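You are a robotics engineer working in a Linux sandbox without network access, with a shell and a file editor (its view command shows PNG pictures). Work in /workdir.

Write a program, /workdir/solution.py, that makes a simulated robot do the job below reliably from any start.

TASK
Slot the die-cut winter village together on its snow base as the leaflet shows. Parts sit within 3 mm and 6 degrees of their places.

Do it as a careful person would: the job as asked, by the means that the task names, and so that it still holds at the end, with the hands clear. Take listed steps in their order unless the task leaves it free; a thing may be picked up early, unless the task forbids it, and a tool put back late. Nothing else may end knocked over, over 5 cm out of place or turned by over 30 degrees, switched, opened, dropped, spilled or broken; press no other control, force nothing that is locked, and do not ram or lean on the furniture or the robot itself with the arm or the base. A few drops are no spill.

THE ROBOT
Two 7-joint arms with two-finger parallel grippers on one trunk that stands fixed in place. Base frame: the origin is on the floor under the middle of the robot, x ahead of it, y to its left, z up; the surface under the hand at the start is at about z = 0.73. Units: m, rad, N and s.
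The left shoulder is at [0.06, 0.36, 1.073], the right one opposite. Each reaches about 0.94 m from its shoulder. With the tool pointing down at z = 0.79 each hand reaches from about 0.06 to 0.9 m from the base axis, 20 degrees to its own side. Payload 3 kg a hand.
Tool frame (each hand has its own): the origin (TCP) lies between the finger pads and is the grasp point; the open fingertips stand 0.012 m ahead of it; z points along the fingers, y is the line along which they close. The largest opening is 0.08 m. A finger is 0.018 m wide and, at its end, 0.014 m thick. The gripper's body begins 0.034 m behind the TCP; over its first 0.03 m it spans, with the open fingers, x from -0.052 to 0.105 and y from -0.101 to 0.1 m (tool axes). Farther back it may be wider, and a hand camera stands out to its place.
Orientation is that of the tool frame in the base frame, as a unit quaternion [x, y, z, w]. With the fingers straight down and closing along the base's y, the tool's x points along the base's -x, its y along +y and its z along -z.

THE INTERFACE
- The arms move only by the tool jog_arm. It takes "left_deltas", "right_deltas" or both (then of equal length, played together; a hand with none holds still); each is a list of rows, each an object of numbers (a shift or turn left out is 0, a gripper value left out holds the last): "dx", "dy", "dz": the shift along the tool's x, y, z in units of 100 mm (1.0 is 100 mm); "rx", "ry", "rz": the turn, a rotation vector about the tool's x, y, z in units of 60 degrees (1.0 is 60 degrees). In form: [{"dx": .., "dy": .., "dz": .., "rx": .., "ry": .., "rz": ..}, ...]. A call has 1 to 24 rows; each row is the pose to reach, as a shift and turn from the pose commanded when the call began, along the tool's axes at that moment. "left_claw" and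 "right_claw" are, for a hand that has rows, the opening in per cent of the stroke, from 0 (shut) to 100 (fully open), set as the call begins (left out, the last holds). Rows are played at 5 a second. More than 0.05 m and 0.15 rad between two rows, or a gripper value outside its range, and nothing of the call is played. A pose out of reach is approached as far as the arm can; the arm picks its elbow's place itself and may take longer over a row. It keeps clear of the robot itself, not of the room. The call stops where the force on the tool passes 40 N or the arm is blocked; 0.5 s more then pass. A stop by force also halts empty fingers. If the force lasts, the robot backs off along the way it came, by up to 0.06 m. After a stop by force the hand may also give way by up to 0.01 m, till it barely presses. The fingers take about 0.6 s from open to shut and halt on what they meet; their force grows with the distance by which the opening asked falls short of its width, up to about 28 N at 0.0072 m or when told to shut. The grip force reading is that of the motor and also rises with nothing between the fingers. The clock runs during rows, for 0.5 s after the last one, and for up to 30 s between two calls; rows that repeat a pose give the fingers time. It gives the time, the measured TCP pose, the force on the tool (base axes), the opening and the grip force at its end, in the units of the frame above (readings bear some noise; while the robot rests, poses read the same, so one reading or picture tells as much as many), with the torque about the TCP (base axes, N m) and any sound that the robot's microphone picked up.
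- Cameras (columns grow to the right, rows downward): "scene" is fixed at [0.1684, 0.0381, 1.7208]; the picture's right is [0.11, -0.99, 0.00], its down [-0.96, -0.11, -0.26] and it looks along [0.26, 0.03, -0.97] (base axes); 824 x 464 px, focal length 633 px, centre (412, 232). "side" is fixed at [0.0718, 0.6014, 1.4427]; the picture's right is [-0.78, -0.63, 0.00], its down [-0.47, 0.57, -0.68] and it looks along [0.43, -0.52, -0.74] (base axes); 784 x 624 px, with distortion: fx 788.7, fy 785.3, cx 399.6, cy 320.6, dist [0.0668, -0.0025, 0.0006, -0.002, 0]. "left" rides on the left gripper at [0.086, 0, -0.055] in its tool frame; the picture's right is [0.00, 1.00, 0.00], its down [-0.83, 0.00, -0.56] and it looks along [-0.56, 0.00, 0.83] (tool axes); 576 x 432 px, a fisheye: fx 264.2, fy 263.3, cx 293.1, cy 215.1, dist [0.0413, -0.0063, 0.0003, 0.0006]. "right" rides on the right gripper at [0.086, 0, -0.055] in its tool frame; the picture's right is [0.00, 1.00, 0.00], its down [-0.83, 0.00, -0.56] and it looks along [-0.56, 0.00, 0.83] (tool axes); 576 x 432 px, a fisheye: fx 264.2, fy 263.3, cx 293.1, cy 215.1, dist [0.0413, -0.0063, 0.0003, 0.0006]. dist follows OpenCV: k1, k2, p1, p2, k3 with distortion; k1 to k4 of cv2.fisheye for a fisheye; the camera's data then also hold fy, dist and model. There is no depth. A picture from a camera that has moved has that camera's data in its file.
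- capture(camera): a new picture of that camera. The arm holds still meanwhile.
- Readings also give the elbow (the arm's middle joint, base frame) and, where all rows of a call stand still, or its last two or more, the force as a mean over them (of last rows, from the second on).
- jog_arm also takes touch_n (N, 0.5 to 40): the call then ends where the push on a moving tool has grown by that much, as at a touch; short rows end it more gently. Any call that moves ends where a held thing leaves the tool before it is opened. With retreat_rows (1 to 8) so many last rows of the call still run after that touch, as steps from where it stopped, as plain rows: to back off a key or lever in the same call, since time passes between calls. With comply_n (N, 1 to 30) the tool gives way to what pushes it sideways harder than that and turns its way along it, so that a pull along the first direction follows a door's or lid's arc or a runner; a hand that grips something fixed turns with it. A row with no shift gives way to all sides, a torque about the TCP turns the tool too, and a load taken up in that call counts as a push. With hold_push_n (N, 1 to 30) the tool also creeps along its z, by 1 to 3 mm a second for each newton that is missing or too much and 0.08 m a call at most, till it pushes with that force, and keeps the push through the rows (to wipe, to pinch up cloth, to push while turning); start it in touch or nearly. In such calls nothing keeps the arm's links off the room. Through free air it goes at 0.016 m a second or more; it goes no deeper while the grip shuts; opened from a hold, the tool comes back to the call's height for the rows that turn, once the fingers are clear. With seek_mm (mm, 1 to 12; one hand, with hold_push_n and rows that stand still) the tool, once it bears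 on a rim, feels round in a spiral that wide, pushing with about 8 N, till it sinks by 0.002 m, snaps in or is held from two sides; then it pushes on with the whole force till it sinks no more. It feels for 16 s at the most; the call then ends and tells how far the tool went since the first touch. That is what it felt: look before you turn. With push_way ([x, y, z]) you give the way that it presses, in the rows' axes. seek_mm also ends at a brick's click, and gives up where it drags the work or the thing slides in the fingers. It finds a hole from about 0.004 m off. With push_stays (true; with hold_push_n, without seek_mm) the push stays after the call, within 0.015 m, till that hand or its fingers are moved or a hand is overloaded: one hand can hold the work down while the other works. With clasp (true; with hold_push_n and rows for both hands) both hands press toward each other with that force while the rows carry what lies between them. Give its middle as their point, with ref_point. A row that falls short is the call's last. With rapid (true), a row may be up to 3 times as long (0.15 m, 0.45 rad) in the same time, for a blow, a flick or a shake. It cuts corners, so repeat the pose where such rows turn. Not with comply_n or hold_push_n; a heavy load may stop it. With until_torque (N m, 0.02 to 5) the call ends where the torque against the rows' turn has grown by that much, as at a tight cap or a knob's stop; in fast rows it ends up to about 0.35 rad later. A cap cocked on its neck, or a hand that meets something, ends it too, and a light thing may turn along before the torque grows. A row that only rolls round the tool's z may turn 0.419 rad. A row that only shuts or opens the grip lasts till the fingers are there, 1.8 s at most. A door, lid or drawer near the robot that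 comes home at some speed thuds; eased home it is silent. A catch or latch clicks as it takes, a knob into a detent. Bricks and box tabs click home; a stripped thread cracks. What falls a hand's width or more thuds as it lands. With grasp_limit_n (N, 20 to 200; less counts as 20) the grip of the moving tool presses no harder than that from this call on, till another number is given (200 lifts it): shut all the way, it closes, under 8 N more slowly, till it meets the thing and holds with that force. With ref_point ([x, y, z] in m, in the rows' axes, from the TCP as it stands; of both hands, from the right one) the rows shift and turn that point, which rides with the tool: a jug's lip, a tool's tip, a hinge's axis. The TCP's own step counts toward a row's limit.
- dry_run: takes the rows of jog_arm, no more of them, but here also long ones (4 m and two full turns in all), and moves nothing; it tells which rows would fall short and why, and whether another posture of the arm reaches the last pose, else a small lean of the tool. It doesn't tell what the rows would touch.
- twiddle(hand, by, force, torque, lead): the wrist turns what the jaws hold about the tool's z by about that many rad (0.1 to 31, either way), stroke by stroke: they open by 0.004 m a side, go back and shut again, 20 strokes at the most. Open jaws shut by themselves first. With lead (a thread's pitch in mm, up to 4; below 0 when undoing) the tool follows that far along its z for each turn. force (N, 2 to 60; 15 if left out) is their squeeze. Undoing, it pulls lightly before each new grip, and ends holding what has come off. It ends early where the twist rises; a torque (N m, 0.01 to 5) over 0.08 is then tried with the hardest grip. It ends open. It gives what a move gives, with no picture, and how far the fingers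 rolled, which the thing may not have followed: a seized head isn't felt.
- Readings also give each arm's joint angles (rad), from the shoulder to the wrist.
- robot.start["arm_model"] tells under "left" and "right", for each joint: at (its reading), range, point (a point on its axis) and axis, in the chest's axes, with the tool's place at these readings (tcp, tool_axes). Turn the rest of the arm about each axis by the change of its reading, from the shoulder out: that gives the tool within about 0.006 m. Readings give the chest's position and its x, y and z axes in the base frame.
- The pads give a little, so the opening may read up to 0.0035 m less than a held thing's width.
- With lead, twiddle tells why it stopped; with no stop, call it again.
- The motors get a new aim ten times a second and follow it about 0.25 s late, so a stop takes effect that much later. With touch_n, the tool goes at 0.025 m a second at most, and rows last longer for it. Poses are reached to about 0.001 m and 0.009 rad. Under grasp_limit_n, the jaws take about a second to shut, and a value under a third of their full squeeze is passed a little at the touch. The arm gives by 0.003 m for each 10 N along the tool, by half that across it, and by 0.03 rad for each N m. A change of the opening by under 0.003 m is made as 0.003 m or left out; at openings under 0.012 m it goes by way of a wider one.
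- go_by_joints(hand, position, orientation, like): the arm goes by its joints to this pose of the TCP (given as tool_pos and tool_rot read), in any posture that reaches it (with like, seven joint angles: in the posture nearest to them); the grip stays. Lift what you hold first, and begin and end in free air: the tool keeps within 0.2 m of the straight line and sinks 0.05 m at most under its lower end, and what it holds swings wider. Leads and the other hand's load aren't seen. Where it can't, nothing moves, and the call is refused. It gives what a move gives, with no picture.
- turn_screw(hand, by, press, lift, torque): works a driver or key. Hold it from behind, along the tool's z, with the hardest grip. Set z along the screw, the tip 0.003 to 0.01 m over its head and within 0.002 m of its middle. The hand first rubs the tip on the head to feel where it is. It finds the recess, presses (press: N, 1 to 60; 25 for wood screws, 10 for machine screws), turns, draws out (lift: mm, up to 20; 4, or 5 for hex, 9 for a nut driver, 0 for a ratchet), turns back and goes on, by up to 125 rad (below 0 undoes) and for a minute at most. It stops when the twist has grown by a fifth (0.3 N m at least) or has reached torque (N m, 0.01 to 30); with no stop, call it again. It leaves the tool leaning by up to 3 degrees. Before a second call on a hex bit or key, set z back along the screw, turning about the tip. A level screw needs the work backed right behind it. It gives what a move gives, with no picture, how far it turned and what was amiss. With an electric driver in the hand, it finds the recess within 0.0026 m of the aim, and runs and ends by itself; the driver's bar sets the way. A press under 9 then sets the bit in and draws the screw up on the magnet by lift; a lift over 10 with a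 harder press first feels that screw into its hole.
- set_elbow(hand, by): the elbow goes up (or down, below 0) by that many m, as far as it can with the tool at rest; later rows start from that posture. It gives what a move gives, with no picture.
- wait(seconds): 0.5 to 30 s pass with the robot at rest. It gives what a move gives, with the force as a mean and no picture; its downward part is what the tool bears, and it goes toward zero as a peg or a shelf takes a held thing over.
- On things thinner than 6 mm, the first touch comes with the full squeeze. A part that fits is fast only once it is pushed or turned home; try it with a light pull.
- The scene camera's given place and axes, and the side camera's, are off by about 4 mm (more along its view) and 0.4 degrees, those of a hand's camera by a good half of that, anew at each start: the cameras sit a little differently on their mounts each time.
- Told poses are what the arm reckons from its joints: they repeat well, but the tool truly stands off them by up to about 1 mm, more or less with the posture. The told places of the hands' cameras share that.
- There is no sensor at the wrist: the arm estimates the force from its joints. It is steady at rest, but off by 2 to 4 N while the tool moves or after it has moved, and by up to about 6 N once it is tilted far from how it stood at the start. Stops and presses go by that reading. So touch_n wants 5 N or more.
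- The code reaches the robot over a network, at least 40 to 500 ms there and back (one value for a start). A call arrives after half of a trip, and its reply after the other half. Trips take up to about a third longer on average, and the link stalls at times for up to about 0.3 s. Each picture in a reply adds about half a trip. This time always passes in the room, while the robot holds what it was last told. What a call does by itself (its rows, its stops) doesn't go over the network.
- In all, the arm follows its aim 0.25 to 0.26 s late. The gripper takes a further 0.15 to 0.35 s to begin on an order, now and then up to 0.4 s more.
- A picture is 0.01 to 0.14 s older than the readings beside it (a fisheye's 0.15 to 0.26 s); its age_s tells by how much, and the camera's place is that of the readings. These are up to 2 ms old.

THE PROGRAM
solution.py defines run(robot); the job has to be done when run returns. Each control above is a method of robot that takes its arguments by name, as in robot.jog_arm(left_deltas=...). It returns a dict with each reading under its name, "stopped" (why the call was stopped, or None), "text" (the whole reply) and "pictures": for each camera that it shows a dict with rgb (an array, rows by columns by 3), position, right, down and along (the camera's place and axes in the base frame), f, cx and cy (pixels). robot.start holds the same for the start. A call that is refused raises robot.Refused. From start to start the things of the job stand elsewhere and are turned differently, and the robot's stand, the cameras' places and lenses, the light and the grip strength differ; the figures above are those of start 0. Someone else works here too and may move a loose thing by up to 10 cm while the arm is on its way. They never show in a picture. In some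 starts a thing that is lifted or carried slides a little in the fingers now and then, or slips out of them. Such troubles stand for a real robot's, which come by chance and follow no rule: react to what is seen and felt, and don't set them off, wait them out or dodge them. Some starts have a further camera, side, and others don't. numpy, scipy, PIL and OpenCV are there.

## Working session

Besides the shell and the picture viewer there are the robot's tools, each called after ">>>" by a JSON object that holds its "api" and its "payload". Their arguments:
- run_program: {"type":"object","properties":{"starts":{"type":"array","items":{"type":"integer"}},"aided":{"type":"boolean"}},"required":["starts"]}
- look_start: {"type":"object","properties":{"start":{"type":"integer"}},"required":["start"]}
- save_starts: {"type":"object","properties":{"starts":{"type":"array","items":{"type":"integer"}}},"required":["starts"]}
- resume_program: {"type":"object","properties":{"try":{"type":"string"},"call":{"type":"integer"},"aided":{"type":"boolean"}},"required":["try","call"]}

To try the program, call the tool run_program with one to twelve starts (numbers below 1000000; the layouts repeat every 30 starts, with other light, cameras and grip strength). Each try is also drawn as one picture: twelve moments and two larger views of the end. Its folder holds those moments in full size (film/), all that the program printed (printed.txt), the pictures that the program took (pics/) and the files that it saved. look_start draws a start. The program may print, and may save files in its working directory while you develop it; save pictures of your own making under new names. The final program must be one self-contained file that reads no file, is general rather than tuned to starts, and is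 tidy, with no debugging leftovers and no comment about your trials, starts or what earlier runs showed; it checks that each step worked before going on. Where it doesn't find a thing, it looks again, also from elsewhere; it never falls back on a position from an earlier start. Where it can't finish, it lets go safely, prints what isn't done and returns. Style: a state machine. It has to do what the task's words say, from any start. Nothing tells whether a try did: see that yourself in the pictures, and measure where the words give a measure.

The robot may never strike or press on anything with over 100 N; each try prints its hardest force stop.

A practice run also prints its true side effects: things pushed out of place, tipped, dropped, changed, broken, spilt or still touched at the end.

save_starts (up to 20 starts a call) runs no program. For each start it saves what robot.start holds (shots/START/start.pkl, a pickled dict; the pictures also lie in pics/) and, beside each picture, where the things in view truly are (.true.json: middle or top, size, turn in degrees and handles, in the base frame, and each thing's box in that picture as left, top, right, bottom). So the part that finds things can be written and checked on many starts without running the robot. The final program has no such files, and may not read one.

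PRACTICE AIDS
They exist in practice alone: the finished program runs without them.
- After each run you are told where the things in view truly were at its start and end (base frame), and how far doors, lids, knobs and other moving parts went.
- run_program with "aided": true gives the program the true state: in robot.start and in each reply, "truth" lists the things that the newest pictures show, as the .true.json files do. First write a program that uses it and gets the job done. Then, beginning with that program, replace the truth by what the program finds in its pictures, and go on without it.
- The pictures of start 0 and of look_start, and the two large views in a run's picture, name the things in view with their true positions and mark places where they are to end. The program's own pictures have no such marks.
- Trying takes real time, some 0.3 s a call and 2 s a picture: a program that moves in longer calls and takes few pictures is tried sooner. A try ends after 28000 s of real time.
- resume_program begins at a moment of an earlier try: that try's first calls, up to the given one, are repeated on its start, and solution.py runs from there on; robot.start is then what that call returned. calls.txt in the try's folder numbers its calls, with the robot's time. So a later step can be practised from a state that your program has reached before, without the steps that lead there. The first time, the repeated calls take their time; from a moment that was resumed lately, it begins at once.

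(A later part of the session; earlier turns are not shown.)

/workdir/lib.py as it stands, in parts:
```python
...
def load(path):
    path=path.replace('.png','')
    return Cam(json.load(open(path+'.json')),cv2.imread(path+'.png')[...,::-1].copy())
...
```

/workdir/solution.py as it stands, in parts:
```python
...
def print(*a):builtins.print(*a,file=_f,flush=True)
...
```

```bash
cd /workdir; cat > an_slip.py <<'E'
from lib import *
import sys,glob
for d in sorted(glob.glob('runs/007_*')):
    L=pickle.load(open(d+'/log.pkl','rb'))
    print(d, [l.strip()[:150] for l in open(d+'/out.txt') if 'None' not in l or np.abs(np.array(l.split('err [')[1].split(']')[0].split(),float)).max()>6][:3])
    ref=None
    for l in L:
        t=l['tag'].rsplit(' ',1)
        if len(t)<2 or t[1]=='look':continue
        s=l['side'];p=np.array(l['read'][s+'_tool_pos']);R=Rot.from_quat(l['read'][s+'_tool_rot'])
        c=[x for x in l['truth'] if x['name']==t[0]]
        if not c: print('   ',t,'unseen',l['read'][s+'_width']);continue
        c=min(c,key=lambda x:np.linalg.norm(x['centre']-p));v=R.inv().apply(c['centre']-p)*1e3
        if t[1]=='shut':ref=v
        if np.abs(v-ref).max()>2 or c['tilt']>1 or l['read'][s+'_width']<.0025 or abs(v[0])>2:print('   ',s,t,l['read']['t'],(v-ref).round(1),v.round(1),c['tilt'],c['yaw'],l['read'][s+'_width'],l['read'][s+'_gripper_force'])
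E
python3 an_slip.py
```

```text
runs/007_start1 []
    left ['night sky backdrop', 'shut'] 67.7 [0. 0. 0.] [ 0.6  0.1 46.9] 0 -90.0 0.0022 36.8
    left ['night sky backdrop', 'hover'] 74.9 [0.1 0.1 0.1] [ 0.7  0.1 47. ] 0 -90.0 0.0022 36.6
    left ['night sky backdrop', 'return'] 80.4 [0.6 0.5 0.1] [ 1.3  0.6 47. ] 0 -90.0 0.0022 36.7
    left ['blue cottage gable', 'shut'] 100.6 [0. 0. 0.] [ 0.4 -0.  29.4] 0 -90.0 0.0022 36.9
    left ['blue cottage gable', 'hover'] 107.9 [0.4 0.3 0.2] [ 0.8  0.3 29.6] 0 -90.0 0.0022 37.3
    left ['blue cottage gable', 'return'] 113.8 [-0.3 -0.  -0.4] [ 0.  -0.1 29. ] 0 -90.0 0.0022 36.6
    left ['teal starred fir half', 'shut'] 134.2 [0. 0. 0.] [ 0.5  0.2 35.8] 0 -90.0 0.0024 36.6
    left ['teal starred fir half', 'hover'] 141.1 [-0.3 -0.1  0.4] [ 0.2  0.1 36.2] 0 -90.0 0.0024 37.2
    left ['teal starred fir half', 'return'] 146.5 [-0.2 -0.1  0.1] [ 0.3  0.  35.9] 0 -90.0 0.0024 36.9
    left ['red cottage gable', 'shut'] 165.9 [0. 0. 0.] [ 0.3  0.1 28.7] 0 -90.0 0.0022 37.0
    left ['red cottage gable', 'hover'] 173.2 [ 0.2 -1.   0.7] [ 0.5 -0.9 29.4] 0 -90.0 0.0022 37.1
    left ['red cottage gable', 'return'] 179.1 [0.5 0.  0.2] [ 0.8  0.1 28.9] 0 -90.0 0.0022 37.2
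    left ['red cottage side', 'shut'] 236.1 [0. 0. 0.] [ 0.4  0.1 16.8] 0 -90.0 0.0022 37.1
    left ['red cottage side', 'hover'] 243.6 [-0.1 -1.  -0. ] [ 0.3 -0.9 16.8] 0 -90.0 0.0022 36.3
    left ['red cottage side', 'return'] 249.5 [ 0.1 -0.3 -0.5] [ 0.5 -0.2 16.3] 0 -90.0 0.0022 37.2
    left ['blue cottage side', 'shut'] 270.1 [0. 0. 0.] [ 0.   0.1 16.7] 0 -90.0 0.0022 37.1
    left ['blue cottage side', 'hover'] 277.2 [-0.2 -1.1  0.4] [-0.2 -1.  17.1] 0 -90.0 0.0022 36.5
    left ['blue cottage side', 'return'] 282.8 [-0.   0.1 -0.6] [ 0.   0.2 16.1] 0 -90.0 0.0022 36.8
    right ['red cottage gable', 'shut'] 306.6 [0. 0. 0.] [-0.2 -0.5 28.9] 0 -90.0 0.0022 36.4
    right ['red cottage gable', 'hover'] 314.1 [-0.5 -0.3  0.9] [-0.7 -0.8 29.8] 0 -90.0 0.0022 36.8
    right ['red cottage gable', 'return'] 319.9 [-0.4  0.6  0.2] [-0.6  0.1 29.1] 0 -90.0 0.0022 37.0
    right ['teal starred fir half', 'shut'] 340.2 [0. 0. 0.] [-0.2 -0.2 35.9] 0 -90.0 0.0024 36.6
    right ['teal starred fir half', 'hover'] 347.1 [-0.1 -0.3 -0.8] [-0.2 -0.6 35.1] 0 -90.0 0.0024 37.3
    right ['teal starred fir half', 'return'] 352.5 [-0.8 -0.2 -0.7] [-0.9 -0.5 35.2] 0 -90.0 0.0024 37.0
    right ['teal starred fir half', 'shut'] 405.6 [0. 0. 0.] [-0.1 -0.7 35.4] 1 -90.0 0.0024 37.3
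    right ['teal starred fir half', 'hover'] 412.9 [-0.1  0.3 -0.3] [-0.2 -0.4 35.1] 0 -90.0 0.0024 36.9
    right ['teal starred fir half', 'return'] 418.7 [0.  0.7 0.5] [-0.1  0.  35.9] 0 -90.0 0.0024 37.0
    right ['blue cottage gable', 'shut'] 438.3 [0. 0. 0.] [-0.2 -0.6 28.5] 1 -90.0 0.0022 36.8
    right ['blue cottage gable', 'hover'] 445.2 [0.4 0.8 0.4] [ 0.2  0.1 28.9] 0 -90.0 0.0022 37.1
    right ['blue cottage gable', 'return'] 450.8 [0.3 0.2 0.1] [ 0.1 -0.5 28.6] 0 -90.0 0.0022 36.6
    right ['red cottage side', 'shut'] 506.8 [0. 0. 0.] [ 0.4 -0.5 16.8] 1 -90.0 0.0022 37.7
    right ['red cottage side', 'hover'] 514.3 [ 0.   0.6 -0.2] [ 0.4  0.1 16.6] 0 -90.0 0.0022 37.3
    right ['red cottage side', 'return'] 520.3 [-0.4  1.   0.1] [-0.1  0.5 16.9] 0 -90.0 0.0022 36.9
    right ['blue cottage side', 'shut'] 541.0 [0. 0. 0.] [ 0.1 -0.2 17. ] 0 -90.0 0.0022 37.1
    right ['blue cottage side', 'hover'] 548.0 [-0.2 -0.1 -1. ] [-0.1 -0.3 16. ] 0 -90.0 0.0022 36.7
    right ['blue cottage side', 'return'] 553.3 [-0.7  0.3 -0.2] [-0.6  0.1 16.8] 0 -90.0 0.0022 37.0
    right ['board snowman', 'shut'] 574.1 [0. 0. 0.] [ 0.2 -0.8 24.6] 1 -90.0 0.0024 37.4
    right ['board snowman', 'hover'] 581.2 [-0.9  0.5  0.2] [-0.6 -0.3 24.8] 0 -90.0 0.0024 36.7
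    right ['board snowman', 'return'] 586.8 [0.  1.4 0.5] [ 0.3  0.6 25.1] 0 -90.0 0.0024 36.9
runs/007_start10 []
    left ['night sky backdrop', 'shut'] 70.6 [0. 0. 0.] [-0.  -0.5 47.1] 0 -90.0 0.0022 43.8
    left ['night sky backdrop', 'hover'] 78.0 [ 0.2  0.1 -0.2] [ 0.2 -0.4 46.9] 0 -90.0 0.0022 44.2
    left ['night sky backdrop', 'return'] 83.8 [-0.2 -0.7 -0.3] [-0.2 -1.2 46.8] 0 -90.0 0.0022 44.6
    left ['blue cottage gable', 'shut'] 104.5 [0. 0. 0.] [ 1.2 -0.5 30.2] 0 -90.0 0.0022 43.8
    left ['blue cottage gable', 'hover'] 112.0 [-0.6 -0.2  0.7] [ 0.6 -0.7 30.9] 0 -90.0 0.0022 44.4
    left ['blue cottage gable', 'return'] 118.0 [-0.6  0.4 -0.2] [ 0.6 -0.1 30. ] 0 -90.0 0.0022 44.2
    left ['teal starred fir half', 'shut'] 138.8 [0. 0. 0.] [ 0.4 -0.1 36.2] 0 -90.0 0.0023 44.1
    left ['teal starred fir half', 'hover'] 146.1 [ 0.6 -0.4 -0.6] [ 1.  -0.5 35.6] 0 -90.0 0.0023 44.3
    left ['teal starred fir half', 'return'] 151.9 [-0.3 -0.9 -0.4] [ 0.1 -1.  35.8] 0 -90.0 0.0023 43.9
    left ['red cottage gable', 'shut'] 171.6 [0. 0. 0.] [-0.1 -1.1 29.1] 1 -90.0 0.0022 43.9
    left ['red cottage gable', 'hover'] 178.7 [-0.1  0.3  0.2] [-0.2 -0.8 29.3] 0 -90.0 0.0022 43.6
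    left ['red cottage gable', 'return'] 184.4 [0.1 0.5 0.6] [-0.  -0.6 29.7] 0 -90.0 0.0022 43.6
    left ['red cottage side', 'shut'] 239.6 [0. 0. 0.] [-0.1 -0.3 16.9] 0 -90.0 0.0022 43.8
    left ['red cottage side', 'hover'] 247.3 [ 0.3 -0.6  0.5] [ 0.2 -0.9 17.4] 0 -90.0 0.0022 44.4
    left ['red cottage side', 'return'] 253.5 [-0.2 -0.7  0. ] [-0.3 -1.  16.9] 0 -90.0 0.0022 44.5
    left ['blue cottage side', 'shut'] 275.2 [0. 0. 0.] [-0.3 -0.2 16.6] 0 -90.0 0.0022 44.0
    left ['blue cottage side', 'hover'] 282.9 [-0.3 -0.4  0.2] [-0.5 -0.6 16.8] 0 -90.0 0.0022 44.2
    left ['blue cottage side', 'return'] 288.9 [ 0.3 -0.2 -0.3] [ 0.1 -0.4 16.3] 0 -90.0 0.0022 44.3
    right ['red cottage gable', 'shut'] 313.9 [0. 0. 0.] [-0.2  0.  29.3] 0 -90.0 0.0022 44.0
    right ['red cottage gable', 'hover'] 321.6 [-0.6 -0.5  0.3] [-0.8 -0.5 29.6] 0 -90.0 0.0022 43.9
    right ['red cottage gable', 'return'] 327.8 [ 0.  -0.7  0. ] [-0.2 -0.7 29.3] 0 -90.0 0.0022 44.2
    right ['teal starred fir half', 'shut'] 348.3 [0. 0. 0.] [-0.1  0.2 36. ] 0 -90.0 0.0023 44.0
    right ['teal starred fir half', 'hover'] 355.7 [-0.2 -0.9 -0.6] [-0.3 -0.7 35.4] 0 -90.0 0.0023 43.7
    right ['teal starred fir half', 'return'] 361.3 [ 0.  -0.1  0.1] [-0.1  0.1 36.1] 0 -90.0 0.0023 44.1
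    right ['teal starred fir half', 'shut'] 416.0 [0. 0. 0.] [-0.3 -0.3 36. ] 0 -90.0 0.0023 44.0
    right ['teal starred fir half', 'hover'] 423.6 [-0.2 -0.5  0. ] [-0.5 -0.8 36. ] 0 -90.0 0.0023 43.5
    right ['teal starred fir half', 'return'] 429.8 [-0.1 -0.5 -0.1] [-0.3 -0.9 35.9] 0 -90.0 0.0023 44.0
    right ['blue cottage gable', 'shut'] 450.6 [0. 0. 0.] [-0.2 -0.2 29.1] 0 -90.0 0.0022 43.7
    right ['blue cottage gable', 'hover'] 457.9 [ 0.2 -0.6  0.1] [ 0.  -0.8 29.2] 0 -90.0 0.0022 44.2
    right ['blue cottage gable', 'return'] 463.4 [-0.2  0.   0.5] [-0.4 -0.2 29.6] 0 -90.0 0.0022 44.0
    right ['red cottage side', 'shut'] 518.9 [0. 0. 0.] [-1.  -0.2 16.5] 0 -90.0 0.0022 44.6
    right ['red cottage side', 'hover'] 526.7 [ 0.6 -0.3 -0.1] [-0.3 -0.5 16.4] 0 -90.0 0.0022 43.9
    right ['red cottage side', 'return'] 532.9 [-0.3 -0.1  0.7] [-1.2 -0.3 17.2] 0 -90.0 0.0022 43.5
    right ['blue cottage side', 'shut'] 554.5 [0. 0. 0.] [-0.5 -0.4 16.9] 0 -90.0 0.0022 44.0
    right ['blue cottage side', 'hover'] 562.1 [ 0.3  0.1 -0.4] [-0.2 -0.3 16.5] 0 -90.0 0.0022 43.9
    right ['blue cottage side', 'return'] 568.3 [ 0.1  0.4 -0.1] [-0.4 -0.  16.8] 0 -90.0 0.0022 44.0
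    right ['board snowman', 'shut'] 590.0 [0. 0. 0.] [-0.7 -0.2 24.9] 0 -90.0 0.0023 43.9
    right ['board snowman', 'hover'] 598.0 [ 0.4 -0.8 -0.2] [-0.4 -1.  24.7] 0 -90.0 0.0023 44.5
    right ['board snowman', 'return'] 604.2 [-0.5  0.  -0.1] [-1.3 -0.2 24.8] 0 -90.0 0.0023 43.9
runs/007_start16 []
    left ['night sky backdrop', 'shut'] 67.9 [0. 0. 0.] [ 0.5 -0.3 46.5] 0 -90.0 0.0022 41.2
    left ['night sky backdrop', 'hover'] 75.2 [0.4 0.3 0.2] [ 0.9 -0.  46.7] 0 -90.0 0.0022 40.9
    left ['night sky backdrop', 'return'] 80.9 [-0.2  0.4  0.6] [ 0.3  0.1 47.1] 0 -90.0 0.0022 40.6
    left ['blue cottage gable', 'shut'] 101.2 [0. 0. 0.] [ 0.4 -0.3 29.8] 0 -90.0 0.0022 40.6
    left ['blue cottage gable', 'hover'] 108.5 [ 0.3  0.3 -0.4] [ 0.7 -0.  29.4] 0 -90.0 0.0022 41.4
    left ['blue cottage gable', 'return'] 114.4 [ 0.1 -0.   0.3] [ 0.5 -0.3 30.1] 0 -90.0 0.0022 41.4
    left ['teal starred fir half', 'shut'] 134.8 [0. 0. 0.] [ 0.7 -0.1 36. ] 0 -90.0 0.0022 41.1
    left ['teal starred fir half', 'hover'] 141.8 [ 0.5 -0.1 -0.5] [ 1.2 -0.2 35.5] 0 -90.0 0.0022 41.1
    left ['teal starred fir half', 'return'] 147.1 [-0.1 -0.3 -0. ] [ 0.6 -0.4 36. ] 0 -90.0 0.0022 41.1
    left ['red cottage gable', 'shut'] 166.6 [0. 0. 0.] [ 0.4 -0.3 29.5] 0 -90.0 0.0022 41.2
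    left ['red cottage gable', 'hover'] 173.5 [ 0.1  0.6 -0.2] [ 0.5  0.3 29.3] 0 -90.0 0.0022 40.9
    left ['red cottage gable', 'return'] 178.9 [0.4 0.3 0.4] [ 0.8  0.  29.9] 0 -90.0 0.0022 40.4
    left ['red cottage side', 'shut'] 231.4 [0. 0. 0.] [ 0.3 -0.1 17.1] 0 -90.0 0.0022 41.0
    left ['red cottage side', 'hover'] 238.9 [ 0.5  0.5 -0.1] [ 0.8  0.4 17. ] 0 -90.0 0.0022 41.8
    left ['red cottage side', 'return'] 245.0 [ 0.1  0.  -0.2] [ 0.4 -0.1 16.9] 0 -90.0 0.0022 40.9
    left ['blue cottage side', 'shut'] 266.2 [0. 0. 0.] [ 0.2  0.2 16.9] 0 -90.0 0.0022 40.5
    left ['blue cottage side', 'hover'] 273.7 [-0.1  0.  -0. ] [ 0.1  0.2 16.9] 0 -90.0 0.0022 41.6
    left ['blue cottage side', 'return'] 279.8 [-0.2  0.4 -0.3] [-0.   0.6 16.6] 0 -90.0 0.0022 41.1
    right ['red cottage gable', 'shut'] 303.9 [0. 0. 0.] [-0.7  0.  29.2] 0 -90.0 0.0022 41.1
    right ['red cottage gable', 'hover'] 311.2 [-0.6  0.3  0.4] [-1.3  0.3 29.6] 0 -90.0 0.0022 41.2
    right ['red cottage gable', 'return'] 317.1 [-0.3 -0.2  0.4] [-1.  -0.2 29.6] 0 -90.0 0.0022 41.2
    right ['teal starred fir half', 'shut'] 337.3 [0. 0. 0.] [-0.8  0.3 36.3] 0 -90.0 0.0022 41.2
    right ['teal starred fir half', 'hover'] 344.2 [-0.2  0.  -0.2] [-1.   0.3 36.1] 0 -90.0 0.0022 41.0
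    right ['teal starred fir half', 'return'] 349.7 [-0.2 -0.3 -0.4] [-1.  -0.  35.9] 0 -90.0 0.0022 41.0
    right ['teal starred fir half', 'shut'] 401.9 [0. 0. 0.] [-0.4 -0.1 35.6] 0 -90.0 0.0022 41.2
    right ['teal starred fir half', 'hover'] 409.5 [ 0.1 -0.  -0.3] [-0.2 -0.1 35.3] 0 -90.0 0.0022 40.7
    right ['teal starred fir half', 'return'] 415.2 [ 0.1 -0.3 -0.2] [-0.3 -0.5 35.4] 0 -90.0 0.0022 40.9
    right ['blue cottage gable', 'shut'] 435.6 [0. 0. 0.] [-0.2  0.  28.1] 0 -90.0 0.0022 41.1
    right ['blue cottage gable', 'hover'] 442.6 [-0.5  0.6  0.1] [-0.7  0.6 28.2] 0 -90.0 0.0022 40.6
    right ['blue cottage gable', 'return'] 448.0 [0.5 0.2 0.5] [ 0.3  0.2 28.6] 0 -90.0 0.0022 40.9
    right ['red cottage side', 'shut'] 504.1 [0. 0. 0.] [-0.2  0.4 16.7] 0 -90.0 0.0022 41.1
    right ['red cottage side', 'hover'] 512.2 [-0.9  0.   0.1] [-1.1  0.4 16.8] 0 -90.0 0.0022 41.5
    right ['red cottage side', 'return'] 519.0 [-0.  -1.   0.2] [-0.2 -0.6 16.9] 0 -90.0 0.0022 41.0
    right ['blue cottage side', 'shut'] 540.5 [0. 0. 0.] [-0.5  0.2 16.6] 0 -90.0 0.0022 41.1
    right ['blue cottage side', 'hover'] 547.6 [-0.4  0.1 -0.1] [-0.9  0.3 16.5] 0 -90.0 0.0022 40.9
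    right ['blue cottage side', 'return'] 553.1 [ 0.4 -0.7 -0.4] [-0.1 -0.5 16.2] 0 -90.0 0.0022 41.0
    right ['board snowman', 'hover'] 582.0 [-0.6 -0.5 -0.1] [-0.5 -0.2 24.3] 0 -90.0 0.0022 41.8
    right ['board snowman', 'return'] 588.2 [-0.2 -0.5  0.7] [-0.1 -0.2 25.1] 0 -90.0 0.0022 41.3
runs/007_start18 []
    left ['night sky backdrop', 'shut'] 68.0 [0. 0. 0.] [ 0.2 -0.4 47. ] 0 -90.0 0.0022 36.1
    left ['night sky backdrop', 'hover'] 75.2 [0.2 0.2 0.6] [ 0.4 -0.2 47.6] 0 -90.0 0.0022 36.3
    left ['night sky backdrop', 'return'] 80.8 [-0.2  0.3  0.9] [ 0.  -0.1 47.9] 0 -90.0 0.0022 36.3
    left ['blue cottage gable', 'shut'] 101.2 [0. 0. 0.] [ 0.8 -0.3 29.6] 0 -90.0 0.0022 35.9
    left ['blue cottage gable', 'hover'] 108.6 [ 0.5 -0.2  0.5] [ 1.3 -0.5 30.1] 0 -90.0 0.0022 35.9
    left ['blue cottage gable', 'return'] 114.5 [ 0.1 -0.  -0.2] [ 0.9 -0.3 29.4] 0 -90.0 0.0022 35.7
    left ['red cottage gable', 'shut'] 167.3 [0. 0. 0.] [-0.2 -0.1 28.8] 0 -90.0 0.0022 36.5
    left ['red cottage gable', 'hover'] 174.3 [ 0.3 -0.2  0.2] [ 0.2 -0.2 29. ] 0 -90.0 0.0022 36.3
    left ['red cottage gable', 'return'] 179.7 [0.2 0.4 0.1] [ 0.1  0.4 28.9] 0 -90.0 0.0022 36.0
    left ['red cottage side', 'shut'] 235.8 [0. 0. 0.] [ 0.1 -0.3 17. ] 0 -90.0 0.0022 36.0
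    left ['red cottage side', 'hover'] 243.4 [-0.3 -0.2  0.2] [-0.2 -0.5 17.2] 0 -90.0 0.0022 36.3
    left ['red cottage side', 'return'] 249.4 [ 0.2 -0.1  0.3] [ 0.3 -0.4 17.3] 0 -90.0 0.0022 36.3
    left ['blue cottage side', 'shut'] 270.5 [0. 0. 0.] [-0.2 -0.2 17.1] 0 -90.0 0.0022 35.7
    left ['blue cottage side', 'hover'] 277.7 [ 0.6 -0.1  0.2] [ 0.4 -0.3 17.3] 0 -90.0 0.0022 35.7
    left ['blue cottage side', 'return'] 283.4 [0.6 0.2 0.1] [ 0.4 -0.  17.2] 0 -90.0 0.0022 35.9
    right ['red cottage gable', 'shut'] 307.6 [0. 0. 0.] [-0.2 -0.1 29.5] 0 -90.0 0.0022 36.2
    right ['red cottage gable', 'hover'] 315.0 [-0.1  0.   0.2] [-0.3 -0.1 29.7] 0 -90.0 0.0022 35.8
    right ['red cottage gable', 'return'] 320.8 [0.4 0.3 0.3] [ 0.2  0.2 29.8] 0 -90.0 0.0022 36.4
    right ['blue cottage gable', 'shut'] 440.8 [0. 0. 0.] [-0.2  0.1 29. ] 0 -90.0 0.0022 36.5
    right ['blue cottage gable', 'hover'] 448.4 [ 0.1 -0.6  0.4] [-0.1 -0.5 29.4] 0 -90.0 0.0022 35.9
    right ['blue cottage gable', 'return'] 454.2 [-0.1 -0.7 -0.3] [-0.3 -0.6 28.7] 0 -90.0 0.0022 35.8
    right ['green forked fir half', 'return'] 490.1 [-0.4 -0.1  2.2] [-0.8  0.3 30.6] 1 -90.0 0.0025 36.4
    right ['red cottage side', 'shut'] 509.9 [0. 0. 0.] [ 0.1 -0.2 16.8] 0 -90.0 0.0022 36.0
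    right ['red cottage side', 'hover'] 517.5 [-0.2  0.4 -0. ] [-0.1  0.2 16.8] 0 -90.0 0.0022 36.0
    right ['red cottage side', 'return'] 523.5 [0.  0.  0.7] [ 0.1 -0.2 17.5] 0 -90.0 0.0022 35.9
    right ['blue cottage side', 'shut'] 544.5 [0. 0. 0.] [ 0.3  0.2 16.7] 0 -90.0 0.0022 35.7
    right ['blue cottage side', 'hover'] 551.5 [-0.6  0.2 -0.2] [-0.3  0.4 16.5] 0 -90.0 0.0022 35.8
    right ['blue cottage side', 'return'] 557.0 [-0.  -0.1 -0. ] [ 0.3  0.1 16.7] 0 -90.0 0.0022 35.8
runs/007_start2 []
    left ['night sky backdrop', 'shut'] 60.8 [0. 0. 0.] [-0.6  0.  47.2] 0 -90.0 0.0023 31.3
    left ['night sky backdrop', 'hover'] 67.6 [0.5 0.6 0.3] [-0.1  0.6 47.5] 0 -90.0 0.0023 31.2
    left ['night sky backdrop', 'return'] 72.5 [0.4 0.3 0.6] [-0.2  0.3 47.8] 0 -90.0 0.0023 30.7
    left ['blue cottage gable', 'shut'] 90.5 [0. 0. 0.] [ 0.4 -0.1 29.7] 0 -90.0 0.0023 30.9
    left ['blue cottage gable', 'hover'] 96.9 [-0.1 -0.2  0.3] [ 0.3 -0.3 30. ] 0 -90.0 0.0023 31.5
    left ['blue cottage gable', 'return'] 101.9 [-0.4 -0.1 -0.4] [-0.1 -0.2 29.3] 0 -90.0 0.0023 31.0
    left ['teal starred fir half', 'shut'] 120.1 [0. 0. 0.] [ 0.3 -0.1 35.7] 0 -90.0 0.0023 30.8
< truncated lines 157-179 >
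...[-0.1  0.3 29.2] 0 -90.0 0.0023 30.4
    right ['red cottage side', 'shut'] 448.8 [0. 0. 0.] [-0.1 -0.2 16.7] 0 -90.0 0.0023 30.8
    right ['red cottage side', 'hover'] 455.3 [0.2 0.1 0. ] [ 0.1 -0.1 16.7] 0 -90.0 0.0023 31.2
    right ['red cottage side', 'return'] 460.5 [0.4 0.2 0. ] [ 0.3 -0.  16.7] 0 -90.0 0.0023 31.4
    right ['blue cottage side', 'shut'] 479.5 [0. 0. 0.] [ 0.3  0.3 17.1] 0 -90.0 0.0023 31.4
    right ['blue cottage side', 'hover'] 486.0 [ 0.   0.1 -0.3] [ 0.3  0.4 16.8] 0 -90.0 0.0023 30.6
    right ['blue cottage side', 'return'] 490.9 [ 0.2 -0.1 -0.1] [ 0.5  0.2 17. ] 0 -90.0 0.0023 31.4
runs/007_start27 ['l cmd [590. 410. 809.] err [-0.4 -0.8  1.5] [-1.  1. -3.] F [0.7, 1.2, 2.3] w 0.0202 0.0 stopped in row 2 (left hand): the force on the tool passed it', 'r cmd [ 450. -420. 1050.] err [  -0.8  225.4 -112.5] [   11.    -4. -1344.] F [-0.1, 0.6, 2.1] w 0.0203 0.1 stopped in row 4 (right hand): the arm was']
    left ['night sky backdrop', 'shut'] 61.0 [0. 0. 0.] [ 0.1  0.  47.4] 0 -90.0 0.0022 46.1
    left ['night sky backdrop', 'hover'] 67.2 [-0.2 -0.8 -0.5] [-0.2 -0.8 46.9] 0 -90.0 0.0022 45.3
    left ['night sky backdrop', 'return'] 72.2 [0.7 0.4 0.3] [ 0.8  0.4 47.7] 0 -90.0 0.0022 44.8
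    left ['blue cottage gable', 'shut'] 90.7 [0. 0. 0.] [ 0.9  0.2 30.9] 0 -90.0 0.0021 44.5
    left ['blue cottage gable', 'hover'] 97.3 [-0.  -0.2  0.4] [ 0.9  0.  31.3] 0 -90.0 0.0021 44.8
    left ['blue cottage gable', 'return'] 102.5 [ 0.4 -0.2 -0.1] [ 1.3  0.  30.8] 0 -90.0 0.0021 44.8
    left ['teal starred fir half', 'shut'] 120.9 [0. 0. 0.] [ 0.6  0.4 37.8] 0 -90.0 0.0023 44.9
    left ['teal starred fir half', 'hover'] 127.0 [ 0.1 -1.  -0.1] [ 0.8 -0.6 37.7] 0 -90.0 0.0023 44.7
    left ['teal starred fir half', 'return'] 131.7 [-0.4 -0.6 -0.1] [ 0.2 -0.2 37.7] 0 -90.0 0.0023 44.9
    left ['red cottage gable', 'shut'] 149.4 [0. 0. 0.] [ 0.9  0.7 30.7] 0 -90.0 0.0021 45.1
    left ['red cottage gable', 'hover'] 155.5 [ 0.2 -0.8  0.3] [ 1.1 -0.1 31. ] 0 -90.0 0.0021 45.2
    left ['red cottage gable', 'return'] 160.3 [-0.3 -1.3  0.3] [ 0.6 -0.6 31. ] 0 -90.0 0.0021 45.1
    left ['red cottage side', 'shut'] 208.9 [0. 0. 0.] [ 1.1  0.6 19.6] 0 -90.0 0.0022 44.8
    left ['red cottage side', 'hover'] 215.7 [-0.3 -1.1  0.2] [ 0.8 -0.5 19.8] 0 -90.0 0.0022 45.2
    left ['red cottage side', 'return'] 220.9 [ 0.  -0.2 -0.2] [ 1.1  0.4 19.4] 0 -90.0 0.0022 45.4
    left ['blue cottage side', 'shut'] 240.0 [0. 0. 0.] [ 1.3  0.5 19.5] 0 -90.0 0.0022 45.2
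    left ['blue cottage side', 'hover'] 246.8 [ 0.3 -0.4 -0.2] [ 1.6  0.1 19.3] 0 -90.0 0.0022 44.7
    left ['blue cottage side', 'return'] 252.0 [-0.4  0.4 -0.3] [ 0.9  0.9 19.2] 0 -90.0 0.0022 45.1
    right ['red cottage gable', 'shut'] 274.8 [0. 0. 0.] [-0.7  0.1 29.3] 0 -90.0 0.0021 44.4
    right ['red cottage gable', 'hover'] 281.4 [0.1 0.2 0.3] [-0.6  0.3 29.6] 0 -90.0 0.0021 44.3
    right ['red cottage gable', 'return'] 286.5 [-0.   0.6 -0. ] [-0.7  0.7 29.3] 0 -90.0 0.0021 44.8
    right ['teal starred fir half', 'shut'] 304.8 [0. 0. 0.] [-0.5  0.8 35.7] 1 -90.0 0.0023 45.2
    right ['teal starred fir half', 'hover'] 310.8 [-0.  -0.3 -0.4] [-0.5  0.5 35.3] 0 -90.0 0.0023 45.2
    right ['teal starred fir half', 'return'] 315.6 [-0.2 -0.1 -0.1] [-0.7  0.7 35.6] 0 -90.0 0.0023 45.0
    right ['teal starred fir half', 'shut'] 364.0 [0. 0. 0.] [-0.7 -0.4 36.1] 1 -90.0 0.0023 45.0
    right ['teal starred fir half', 'hover'] 370.6 [ 0.1  0.7 -0.2] [-0.6  0.3 35.9] 0 -90.0 0.0023 45.3
    right ['teal starred fir half', 'return'] 375.7 [0.4 1.2 0.3] [-0.3  0.8 36.4] 0 -90.0 0.0023 44.7
    right ['blue cottage gable', 'shut'] 393.6 [0. 0. 0.] [-0.6  0.7 28.3] 1 -90.0 0.0021 45.6
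    right ['blue cottage gable', 'hover'] 399.7 [ 0.  -0.1 -0.3] [-0.6  0.6 28. ] 0 -90.0 0.0021 45.3
    right ['blue cottage gable', 'return'] 404.3 [-0.1 -0.7 -0.2] [-0.7 -0.  28.1] 0 -90.0 0.0021 45.5
    right ['red cottage side', 'shut'] 452.8 [0. 0. 0.] [-0.8 -0.2 15.8] 1 -90.0 0.0022 45.3
    right ['red cottage side', 'hover'] 459.6 [ 0.   0.8 -0.4] [-0.7  0.6 15.4] 0 -90.0 0.0022 45.7
    right ['red cottage side', 'return'] 464.8 [ 0.3  0.5 -0.1] [-0.4  0.3 15.7] 0 -90.0 0.0022 45.2
    right ['blue cottage side', 'shut'] 483.7 [0. 0. 0.] [-1.   0.  15.2] 0 -90.0 0.0022 45.2
    right ['blue cottage side', 'hover'] 489.9 [-0.2  0.2  0.4] [-1.2  0.2 15.6] 0 -90.0 0.0022 44.8
    right ['blue cottage side', 'return'] 494.6 [-0.5  0.1 -0.4] [-1.5  0.1 14.8] 0 -90.0 0.0022 44.7
    right ['board snowman', 'shut'] 513.4 [0. 0. 0.] [-0.8 -0.1 23.4] 0 -90.0 0.0023 45.0
    right ['board snowman', 'hover'] 519.8 [ 0.2  0.2 -0.2] [-0.6  0.1 23.2] 0 -90.0 0.0023 44.9
    right ['board snowman', 'return'] 525.0 [-0.4 -0.1  0.5] [-1.2 -0.2 23.9] 0 -90.0 0.0023 44.2
runs/007_start29 ['l cmd [620. 100. 843.] err [ 0.1 -0.2 19.4] [0. 0. 3.] F [0.3, 0.1, -0.2] w 0.0 14.6 stopped in row 3 (left hand): the held thing left the tool; the c', 'l cmd [620. 100. 933.] err [ 0.  -0.1 19.7] [0. 0. 3.] F [1.5, -0.9, 0.1] w 0.0 14.6 None 138.6 []', 'l cmd [640. 274. 932.] err [ 0.6  0.5 19.1] [0. 0. 3.] F [-0.9, -0.6, -0.1] w 0.0 14.7 None 140.4 []']
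    left ['night sky backdrop', 'shut'] 66.2 [0. 0. 0.] [-0.3 -0.1 47. ] 0 -90.0 0.0023 20.2
    left ['night sky backdrop', 'hover'] 73.1 [ 0.9 -0.   0. ] [ 0.6 -0.1 47. ] 0 -90.0 0.0023 19.7
    left ['night sky backdrop', 'return'] 78.4 [0.5 0.  0.5] [ 0.2 -0.1 47.5] 0 -90.0 0.0023 19.9
    left ['blue cottage gable', 'shut'] 97.9 [0. 0. 0.] [ 0.1 -0.6 29.6] 0 -90.0 0.0023 20.4
    left ['blue cottage gable', 'hover'] 105.0 [ 0.8  0.7 -0.2] [ 0.9  0.1 29.4] 0 -90.0 0.0023 20.3
    left ['blue cottage gable', 'return'] 110.6 [0.7 0.7 0.4] [ 0.8  0.2 30. ] 0 -90.0 0.0023 20.2
    left ['teal starred fir half', 'hover'] 136.8 [ 0.4  0.2 29. ] [ 0.2 -0.1 65.4] 0 -90.0 0.0 14.6
    left ['teal starred fir half', 'return'] 141.9 [-173.3  -18.7   19.7] [-173.5  -19.    56.1] 0 -90.0 0.0 14.6
    left ['red cottage gable', 'shut'] 158.5 [0. 0. 0.] [ 0.  -0.9 48.4] 0 -90.0 0.0 15.6
    left ['red cottage gable', 'hover'] 165.1 [174.4 -48.3  20.8] [174.4 -49.2  69.2] 0 -90.0 0.0 15.3
    left ['red cottage gable', 'return'] 170.2 [ 0.5  0.8 12.1] [ 0.5 -0.2 60.5] 0 -90.0 0.0 15.1
    left ['green forked fir half', 'shut'] 186.5 [0. 0. 0.] [ 0.4 -0.2 48.4] 0 -90.0 0.0 15.8
    left ['green forked fir half', 'hover'] 193.8 [-264.2   21.2   20.6] [-263.8   21.    69. ] 0 -90.0 0.0 15.8
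    left ['green forked fir half', 'return'] 199.4 [-0.  -0.3 12.1] [ 0.4 -0.4 60.5] 0 -90.0 0.0 16.2
    left ['red cottage side', 'shut'] 216.2 [0. 0. 0.] [ 0.1 -0.5 36.9] 0 -90.0 0.0 15.6
    left ['red cottage side', 'hover'] 223.4 [ 261.7 -129.5   38.5] [ 261.8 -130.    75.4] 0 -90.0 0.0 15.3
    left ['red cottage side', 'return'] 229.2 [ 1.5 -7.9 29.5] [ 1.6 -8.4 66.4] 0 -90.0 0.0 0.0
    left ['blue cottage side', 'shut'] 246.2 [0. 0. 0.] [ 1.3 -8.1 54.6] 0 -90.0 0.0 16.1
    left ['blue cottage side', 'hover'] 253.3 [ 174.1 -120.4   20.5] [ 175.3 -128.5   75.2] 0 -90.0 0.0 16.1
    left ['blue cottage side', 'return'] 258.6 [-0.3 -0.7 11.6] [ 1.  -8.8 66.2] 0 -90.0 0.0 15.7
    right ['red cottage gable', 'shut'] 279.3 [0. 0. 0.] [ 0.4 -0.7 28.5] 1 -90.0 0.0023 20.6
    right ['red cottage gable', 'hover'] 286.3 [-0.1  0.7 -0.2] [ 0.3 -0.  28.3] 0 -90.0 0.0023 19.9
    right ['red cottage gable', 'return'] 291.8 [-0.9  0.1 -0.4] [-0.5 -0.6 28.1] 0 -90.0 0.0023 20.2
    right ['blue cottage gable', 'shut'] 406.0 [0. 0. 0.] [-0.4  0.3 27.6] 1 -90.0 0.0023 19.8
    right ['blue cottage gable', 'hover'] 412.5 [ 0.2 -0.7  0.2] [-0.2 -0.4 27.8] 0 -90.0 0.0023 19.7
    right ['blue cottage gable', 'return'] 417.7 [-0.1 -0.5  0.6] [-0.5 -0.2 28.2] 0 -90.0 0.0023 19.7
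runs/007_start4 []
runs/007_start5 ['r cmd [ 350. -157.  900.] err [-0.3 -0.8 -7.6] [  4.   7. 367.] F [-0.5, -1.5, -0.6] w 0.0205 0.1 stopped in row 12 (right hand): the arm was blocked ', "r cmd [ 350. -157.  816.] err [ 0.7 -1.4 -7.7] [  3.   9. 365.] F [-0.3, -0.6, -1.5] w 0.0205 0.1 None 560.8 ['hardest press of base, trunk or arm so ", "r cmd [ 350. -157.  801.] err [ 0.6 -1.1 -7.8] [  4.  10. 365.] F [0.2, -0.4, 0.7] w 0.0205 0.1 None 561.9 ['hardest press of base, trunk or arm so fa"]
    left ['night sky backdrop', 'shut'] 66.5 [0. 0. 0.] [ 0.1 -0.8 46.9] 0 -90.0 0.0023 37.9
    left ['night sky backdrop', 'hover'] 73.6 [0.4 0.9 0. ] [ 0.5  0.1 46.9] 0 -90.0 0.0023 38.2
    left ['night sky backdrop', 'return'] 79.2 [-0.2  0.3 -0.1] [-0.1 -0.5 46.8] 0 -90.0 0.0023 37.7
    left ['blue cottage gable', 'shut'] 99.0 [0. 0. 0.] [ 0.4 -0.  29.1] 0 -90.0 0.0023 37.9
    left ['blue cottage gable', 'hover'] 106.3 [-0.3  0.6 -0.2] [ 0.1  0.5 28.9] 0 -90.0 0.0023 38.4
    left ['blue cottage gable', 'return'] 112.1 [-0.2 -0.2  0.2] [ 0.2 -0.3 29.3] 0 -90.0 0.0023 38.0
    left ['red cottage gable', 'shut'] 162.7 [0. 0. 0.] [ 0.3  0.2 28.8] 0 -90.0 0.0023 38.0
    left ['red cottage gable', 'hover'] 169.5 [-0.1  0.2  0.1] [ 0.2  0.4 28.9] 0 -90.0 0.0023 37.9
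    left ['red cottage gable', 'return'] 175.0 [ 0.4  0.1 -0.3] [ 0.7  0.3 28.5] 0 -90.0 0.0023 37.9
    left ['red cottage side', 'shut'] 229.7 [0. 0. 0.] [ 0.4  0.  16.4] 0 -90.0 0.0023 37.5
    left ['red cottage side', 'hover'] 237.0 [0.2 0.4 0.1] [ 0.6  0.4 16.5] 0 -90.0 0.0023 38.4
    left ['red cottage side', 'return'] 242.8 [-0.5  0.4  0.6] [-0.1  0.4 17. ] 0 -90.0 0.0023 37.8
    left ['blue cottage side', 'shut'] 263.2 [0. 0. 0.] [-0.1  0.1 17. ] 0 -90.0 0.0023 38.0
    left ['blue cottage side', 'hover'] 270.2 [ 0.4 -0.1 -0.3] [ 0.4  0.  16.7] 0 -90.0 0.0023 38.5
    left ['blue cottage side', 'return'] 275.6 [ 0.2  0.4 -0.3] [ 0.2  0.5 16.7] 0 -90.0 0.0023 37.6
    right ['red cottage gable', 'shut'] 299.8 [0. 0. 0.] [-0.7 -0.  29.4] 0 -90.0 0.0023 37.6
    right ['red cottage gable', 'hover'] 307.1 [-0.6 -1.1 -0.1] [-1.3 -1.1 29.3] 0 -90.0 0.0023 38.6
    right ['red cottage gable', 'return'] 312.9 [-0.1 -0.9  0.5] [-0.8 -0.9 29.9] 0 -90.0 0.0023 37.6
    right ['blue cottage gable', 'shut'] 428.2 [0. 0. 0.] [-0.4 -0.2 28.9] 0 -90.0 0.0023 37.9
    right ['blue cottage gable', 'hover'] 435.0 [-0.4 -0.4  0.6] [-0.8 -0.7 29.5] 0 -90.0 0.0023 37.7
    right ['blue cottage gable', 'return'] 440.4 [-0.3 -0.5 -0.4] [-0.7 -0.7 28.5] 0 -90.0 0.0023 38.0
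    right ['red cottage side', 'shut'] 494.4 [0. 0. 0.] [-0.4  0.1 16.1] 0 -90.0 0.0023 38.3
    right ['red cottage side', 'hover'] 501.7 [ 0.8 -0.4  0. ] [ 0.4 -0.3 16.1] 0 -90.0 0.0023 37.9
    right ['red cottage side', 'return'] 508.4 [ 0.2 -0.2 -0.8] [-0.2 -0.1 15.3] 0 -90.0 0.0023 38.3
    right ['blue cottage side', 'shut'] 529.4 [0. 0. 0.] [-0.4 -0.1 16.2] 0 -90.0 0.0023 37.5
    right ['blue cottage side', 'hover'] 536.3 [ 0.2 -0.3 -0.5] [-0.1 -0.4 15.7] 0 -90.0 0.0023 38.0
    right ['blue cottage side', 'return'] 542.1 [ 0.1 -0.6 -0.3] [-0.2 -0.7 15.9] 0 -90.0 0.0023 37.3
    right ['board snowman', 'hover'] 572.4 [10.2 -0.3  4.8] [ 8.9 -0.5 21.9] 61 -108.0 0.0023 37.9
    right ['board snowman', 'return'] 578.6 [ 9.8 -0.7  5. ] [ 8.5 -0.9 22.1] 61 -108.0 0.0023 37.7
runs/007_start7 []
    left ['night sky backdrop', 'shut'] 64.9 [0. 0. 0.] [ 0.3 -0.4 47. ] 0 -90.0 0.0022 38.5
    left ['night sky backdrop', 'hover'] 71.6 [-0.   0.3  0.3] [ 0.3 -0.1 47.3] 0 -90.0 0.0022 37.9
    left ['night sky backdrop', 'return'] 76.9 [ 0.7  0.  -0.4] [ 1.  -0.4 46.6] 0 -90.0 0.0022 38.3
    left ['blue cottage gable', 'shut'] 96.0 [0. 0. 0.] [ 0.5  0.  29.5] 0 -90.0 0.0022 38.6
    left ['blue cottage gable', 'hover'] 102.8 [ 0.1  0.5 -0.1] [ 0.5  0.6 29.4] 0 -90.0 0.0022 38.6
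    left ['blue cottage gable', 'return'] 108.2 [-0.   0.8  0. ] [ 0.4  0.9 29.5] 0 -90.0 0.0022 37.8
    left ['teal starred fir half', 'shut'] 127.4 [0. 0. 0.] [-0.1  0.  36. ] 0 -90.0 0.0022 38.4
    left ['teal starred fir half', 'hover'] 134.0 [ 0.7  0.  -0.4] [ 0.6  0.  35.6] 0 -90.0 0.0022 38.2
    left ['teal starred fir half', 'return'] 138.9 [ 0.2  0.1 -0.4] [ 0.1  0.1 35.6] 0 -90.0 0.0022 38.1
    left ['red cottage gable', 'shut'] 157.7 [0. 0. 0.] [ 0.2 -0.1 28.7] 0 -90.0 0.0022 38.5
    left ['red cottage gable', 'hover'] 164.2 [ 0.5  0.1 -0.5] [ 0.7 -0.  28.2] 0 -90.0 0.0022 38.5
    left ['red cottage gable', 'return'] 169.4 [0.2 0.7 0.4] [ 0.4  0.6 29.1] 0 -90.0 0.0022 37.9
    left ['red cottage side', 'shut'] 219.6 [0. 0. 0.] [ 0.2 -0.  15.9] 0 -90.0 0.0022 38.0
    left ['red cottage side', 'hover'] 226.6 [ 0.5  0.8 -0.4] [ 0.8  0.8 15.5] 0 -90.0 0.0022 38.2
    left ['red cottage side', 'return'] 232.2 [ 0.8  0.4 -0.5] [ 1.1  0.4 15.4] 0 -90.0 0.0022 37.9
    left ['blue cottage side', 'shut'] 252.0 [0. 0. 0.] [ 0.1  0.2 15.8] 0 -90.0 0.0022 37.8
    left ['blue cottage side', 'hover'] 258.6 [ 0.5  0.1 -0.1] [ 0.6  0.3 15.7] 0 -90.0 0.0022 37.7
    left ['blue cottage side', 'return'] 263.7 [-0.2  0.3 -0.1] [-0.1  0.5 15.7] 0 -90.0 0.0022 37.6
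    right ['red cottage gable', 'shut'] 286.8 [0. 0. 0.] [ 1.1 -0.6 28. ] 0 -90.0 0.0022 37.9
    right ['red cottage gable', 'hover'] 293.6 [-0.6 -0.3  0.1] [ 0.5 -0.9 28.1] 0 -90.0 0.0022 38.0
    right ['red cottage gable', 'return'] 299.1 [-0.4  0.9  0.1] [ 0.7  0.4 28.1] 0 -90.0 0.0022 37.8
    right ['teal starred fir half', 'shut'] 317.7 [0. 0. 0.] [ 1.5 -0.8 35.5] 1 -90.0 0.0022 38.4
    right ['teal starred fir half', 'hover'] 324.1 [-0.4  0.7  0.4] [ 1.1 -0.1 35.9] 0 -90.0 0.0022 38.3
    right ['teal starred fir half', 'return'] 329.1 [-0.1  0.9 -0.3] [ 1.4  0.1 35.2] 0 -90.0 0.0022 38.0
    right ['teal starred fir half', 'shut'] 378.6 [0. 0. 0.] [ 1.1 -0.4 35.3] 0 -90.0 0.0022 37.8
    right ['teal starred fir half', 'hover'] 385.6 [ 0.3  0.5 -0.4] [ 1.4  0.1 34.9] 0 -90.0 0.0022 38.3
    right ['teal starred fir half', 'return'] 391.1 [-0.4  0.8 -0.8] [ 0.7  0.4 34.5] 0 -90.0 0.0022 38.0
    right ['blue cottage gable', 'shut'] 409.7 [0. 0. 0.] [ 1.5 -0.6 28.1] 0 -90.0 0.0022 38.4
    right ['blue cottage gable', 'hover'] 416.1 [-0.6  0.5  0.1] [ 0.8 -0.  28.2] 0 -90.0 0.0022 37.6
    right ['blue cottage gable', 'return'] 421.1 [-0.1  0.7 -0.2] [ 1.4  0.1 27.9] 0 -90.0 0.0022 37.8
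    right ['red cottage side', 'shut'] 471.5 [0. 0. 0.] [ 1.6 -0.2 15.7] 0 -90.0 0.0022 38.2
    right ['red cottage side', 'hover'] 478.6 [ 0.1 -0.  -0. ] [ 1.7 -0.2 15.7] 0 -90.0 0.0022 37.7
    right ['red cottage side', 'return'] 484.2 [-0.6  0.4 -0.2] [ 1.   0.2 15.5] 0 -90.0 0.0022 37.9
    right ['blue cottage side', 'shut'] 503.7 [0. 0. 0.] [ 0.7 -0.5 16.2] 0 -90.0 0.0022 37.6
    right ['blue cottage side', 'hover'] 510.3 [-0.4  0.2 -0.2] [ 0.3 -0.3 16. ] 0 -90.0 0.0022 38.0
    right ['blue cottage side', 'return'] 515.2 [-0.6  0.1 -0.3] [ 0.2 -0.4 15.9] 0 -90.0 0.0022 37.9
    right ['board snowman', 'shut'] 534.9 [0. 0. 0.] [ 1.   0.  23.3] 1 -90.0 0.0022 37.6
    right ['board snowman', 'hover'] 541.8 [-0.4 -0.7 -0.3] [ 0.7 -0.6 23. ] 0 -90.0 0.0022 38.3
    right ['board snowman', 'return'] 547.2 [ 0.  -0.1 -0. ] [ 1.1 -0.  23.3] 0 -90.0 0.0022 37.6
```

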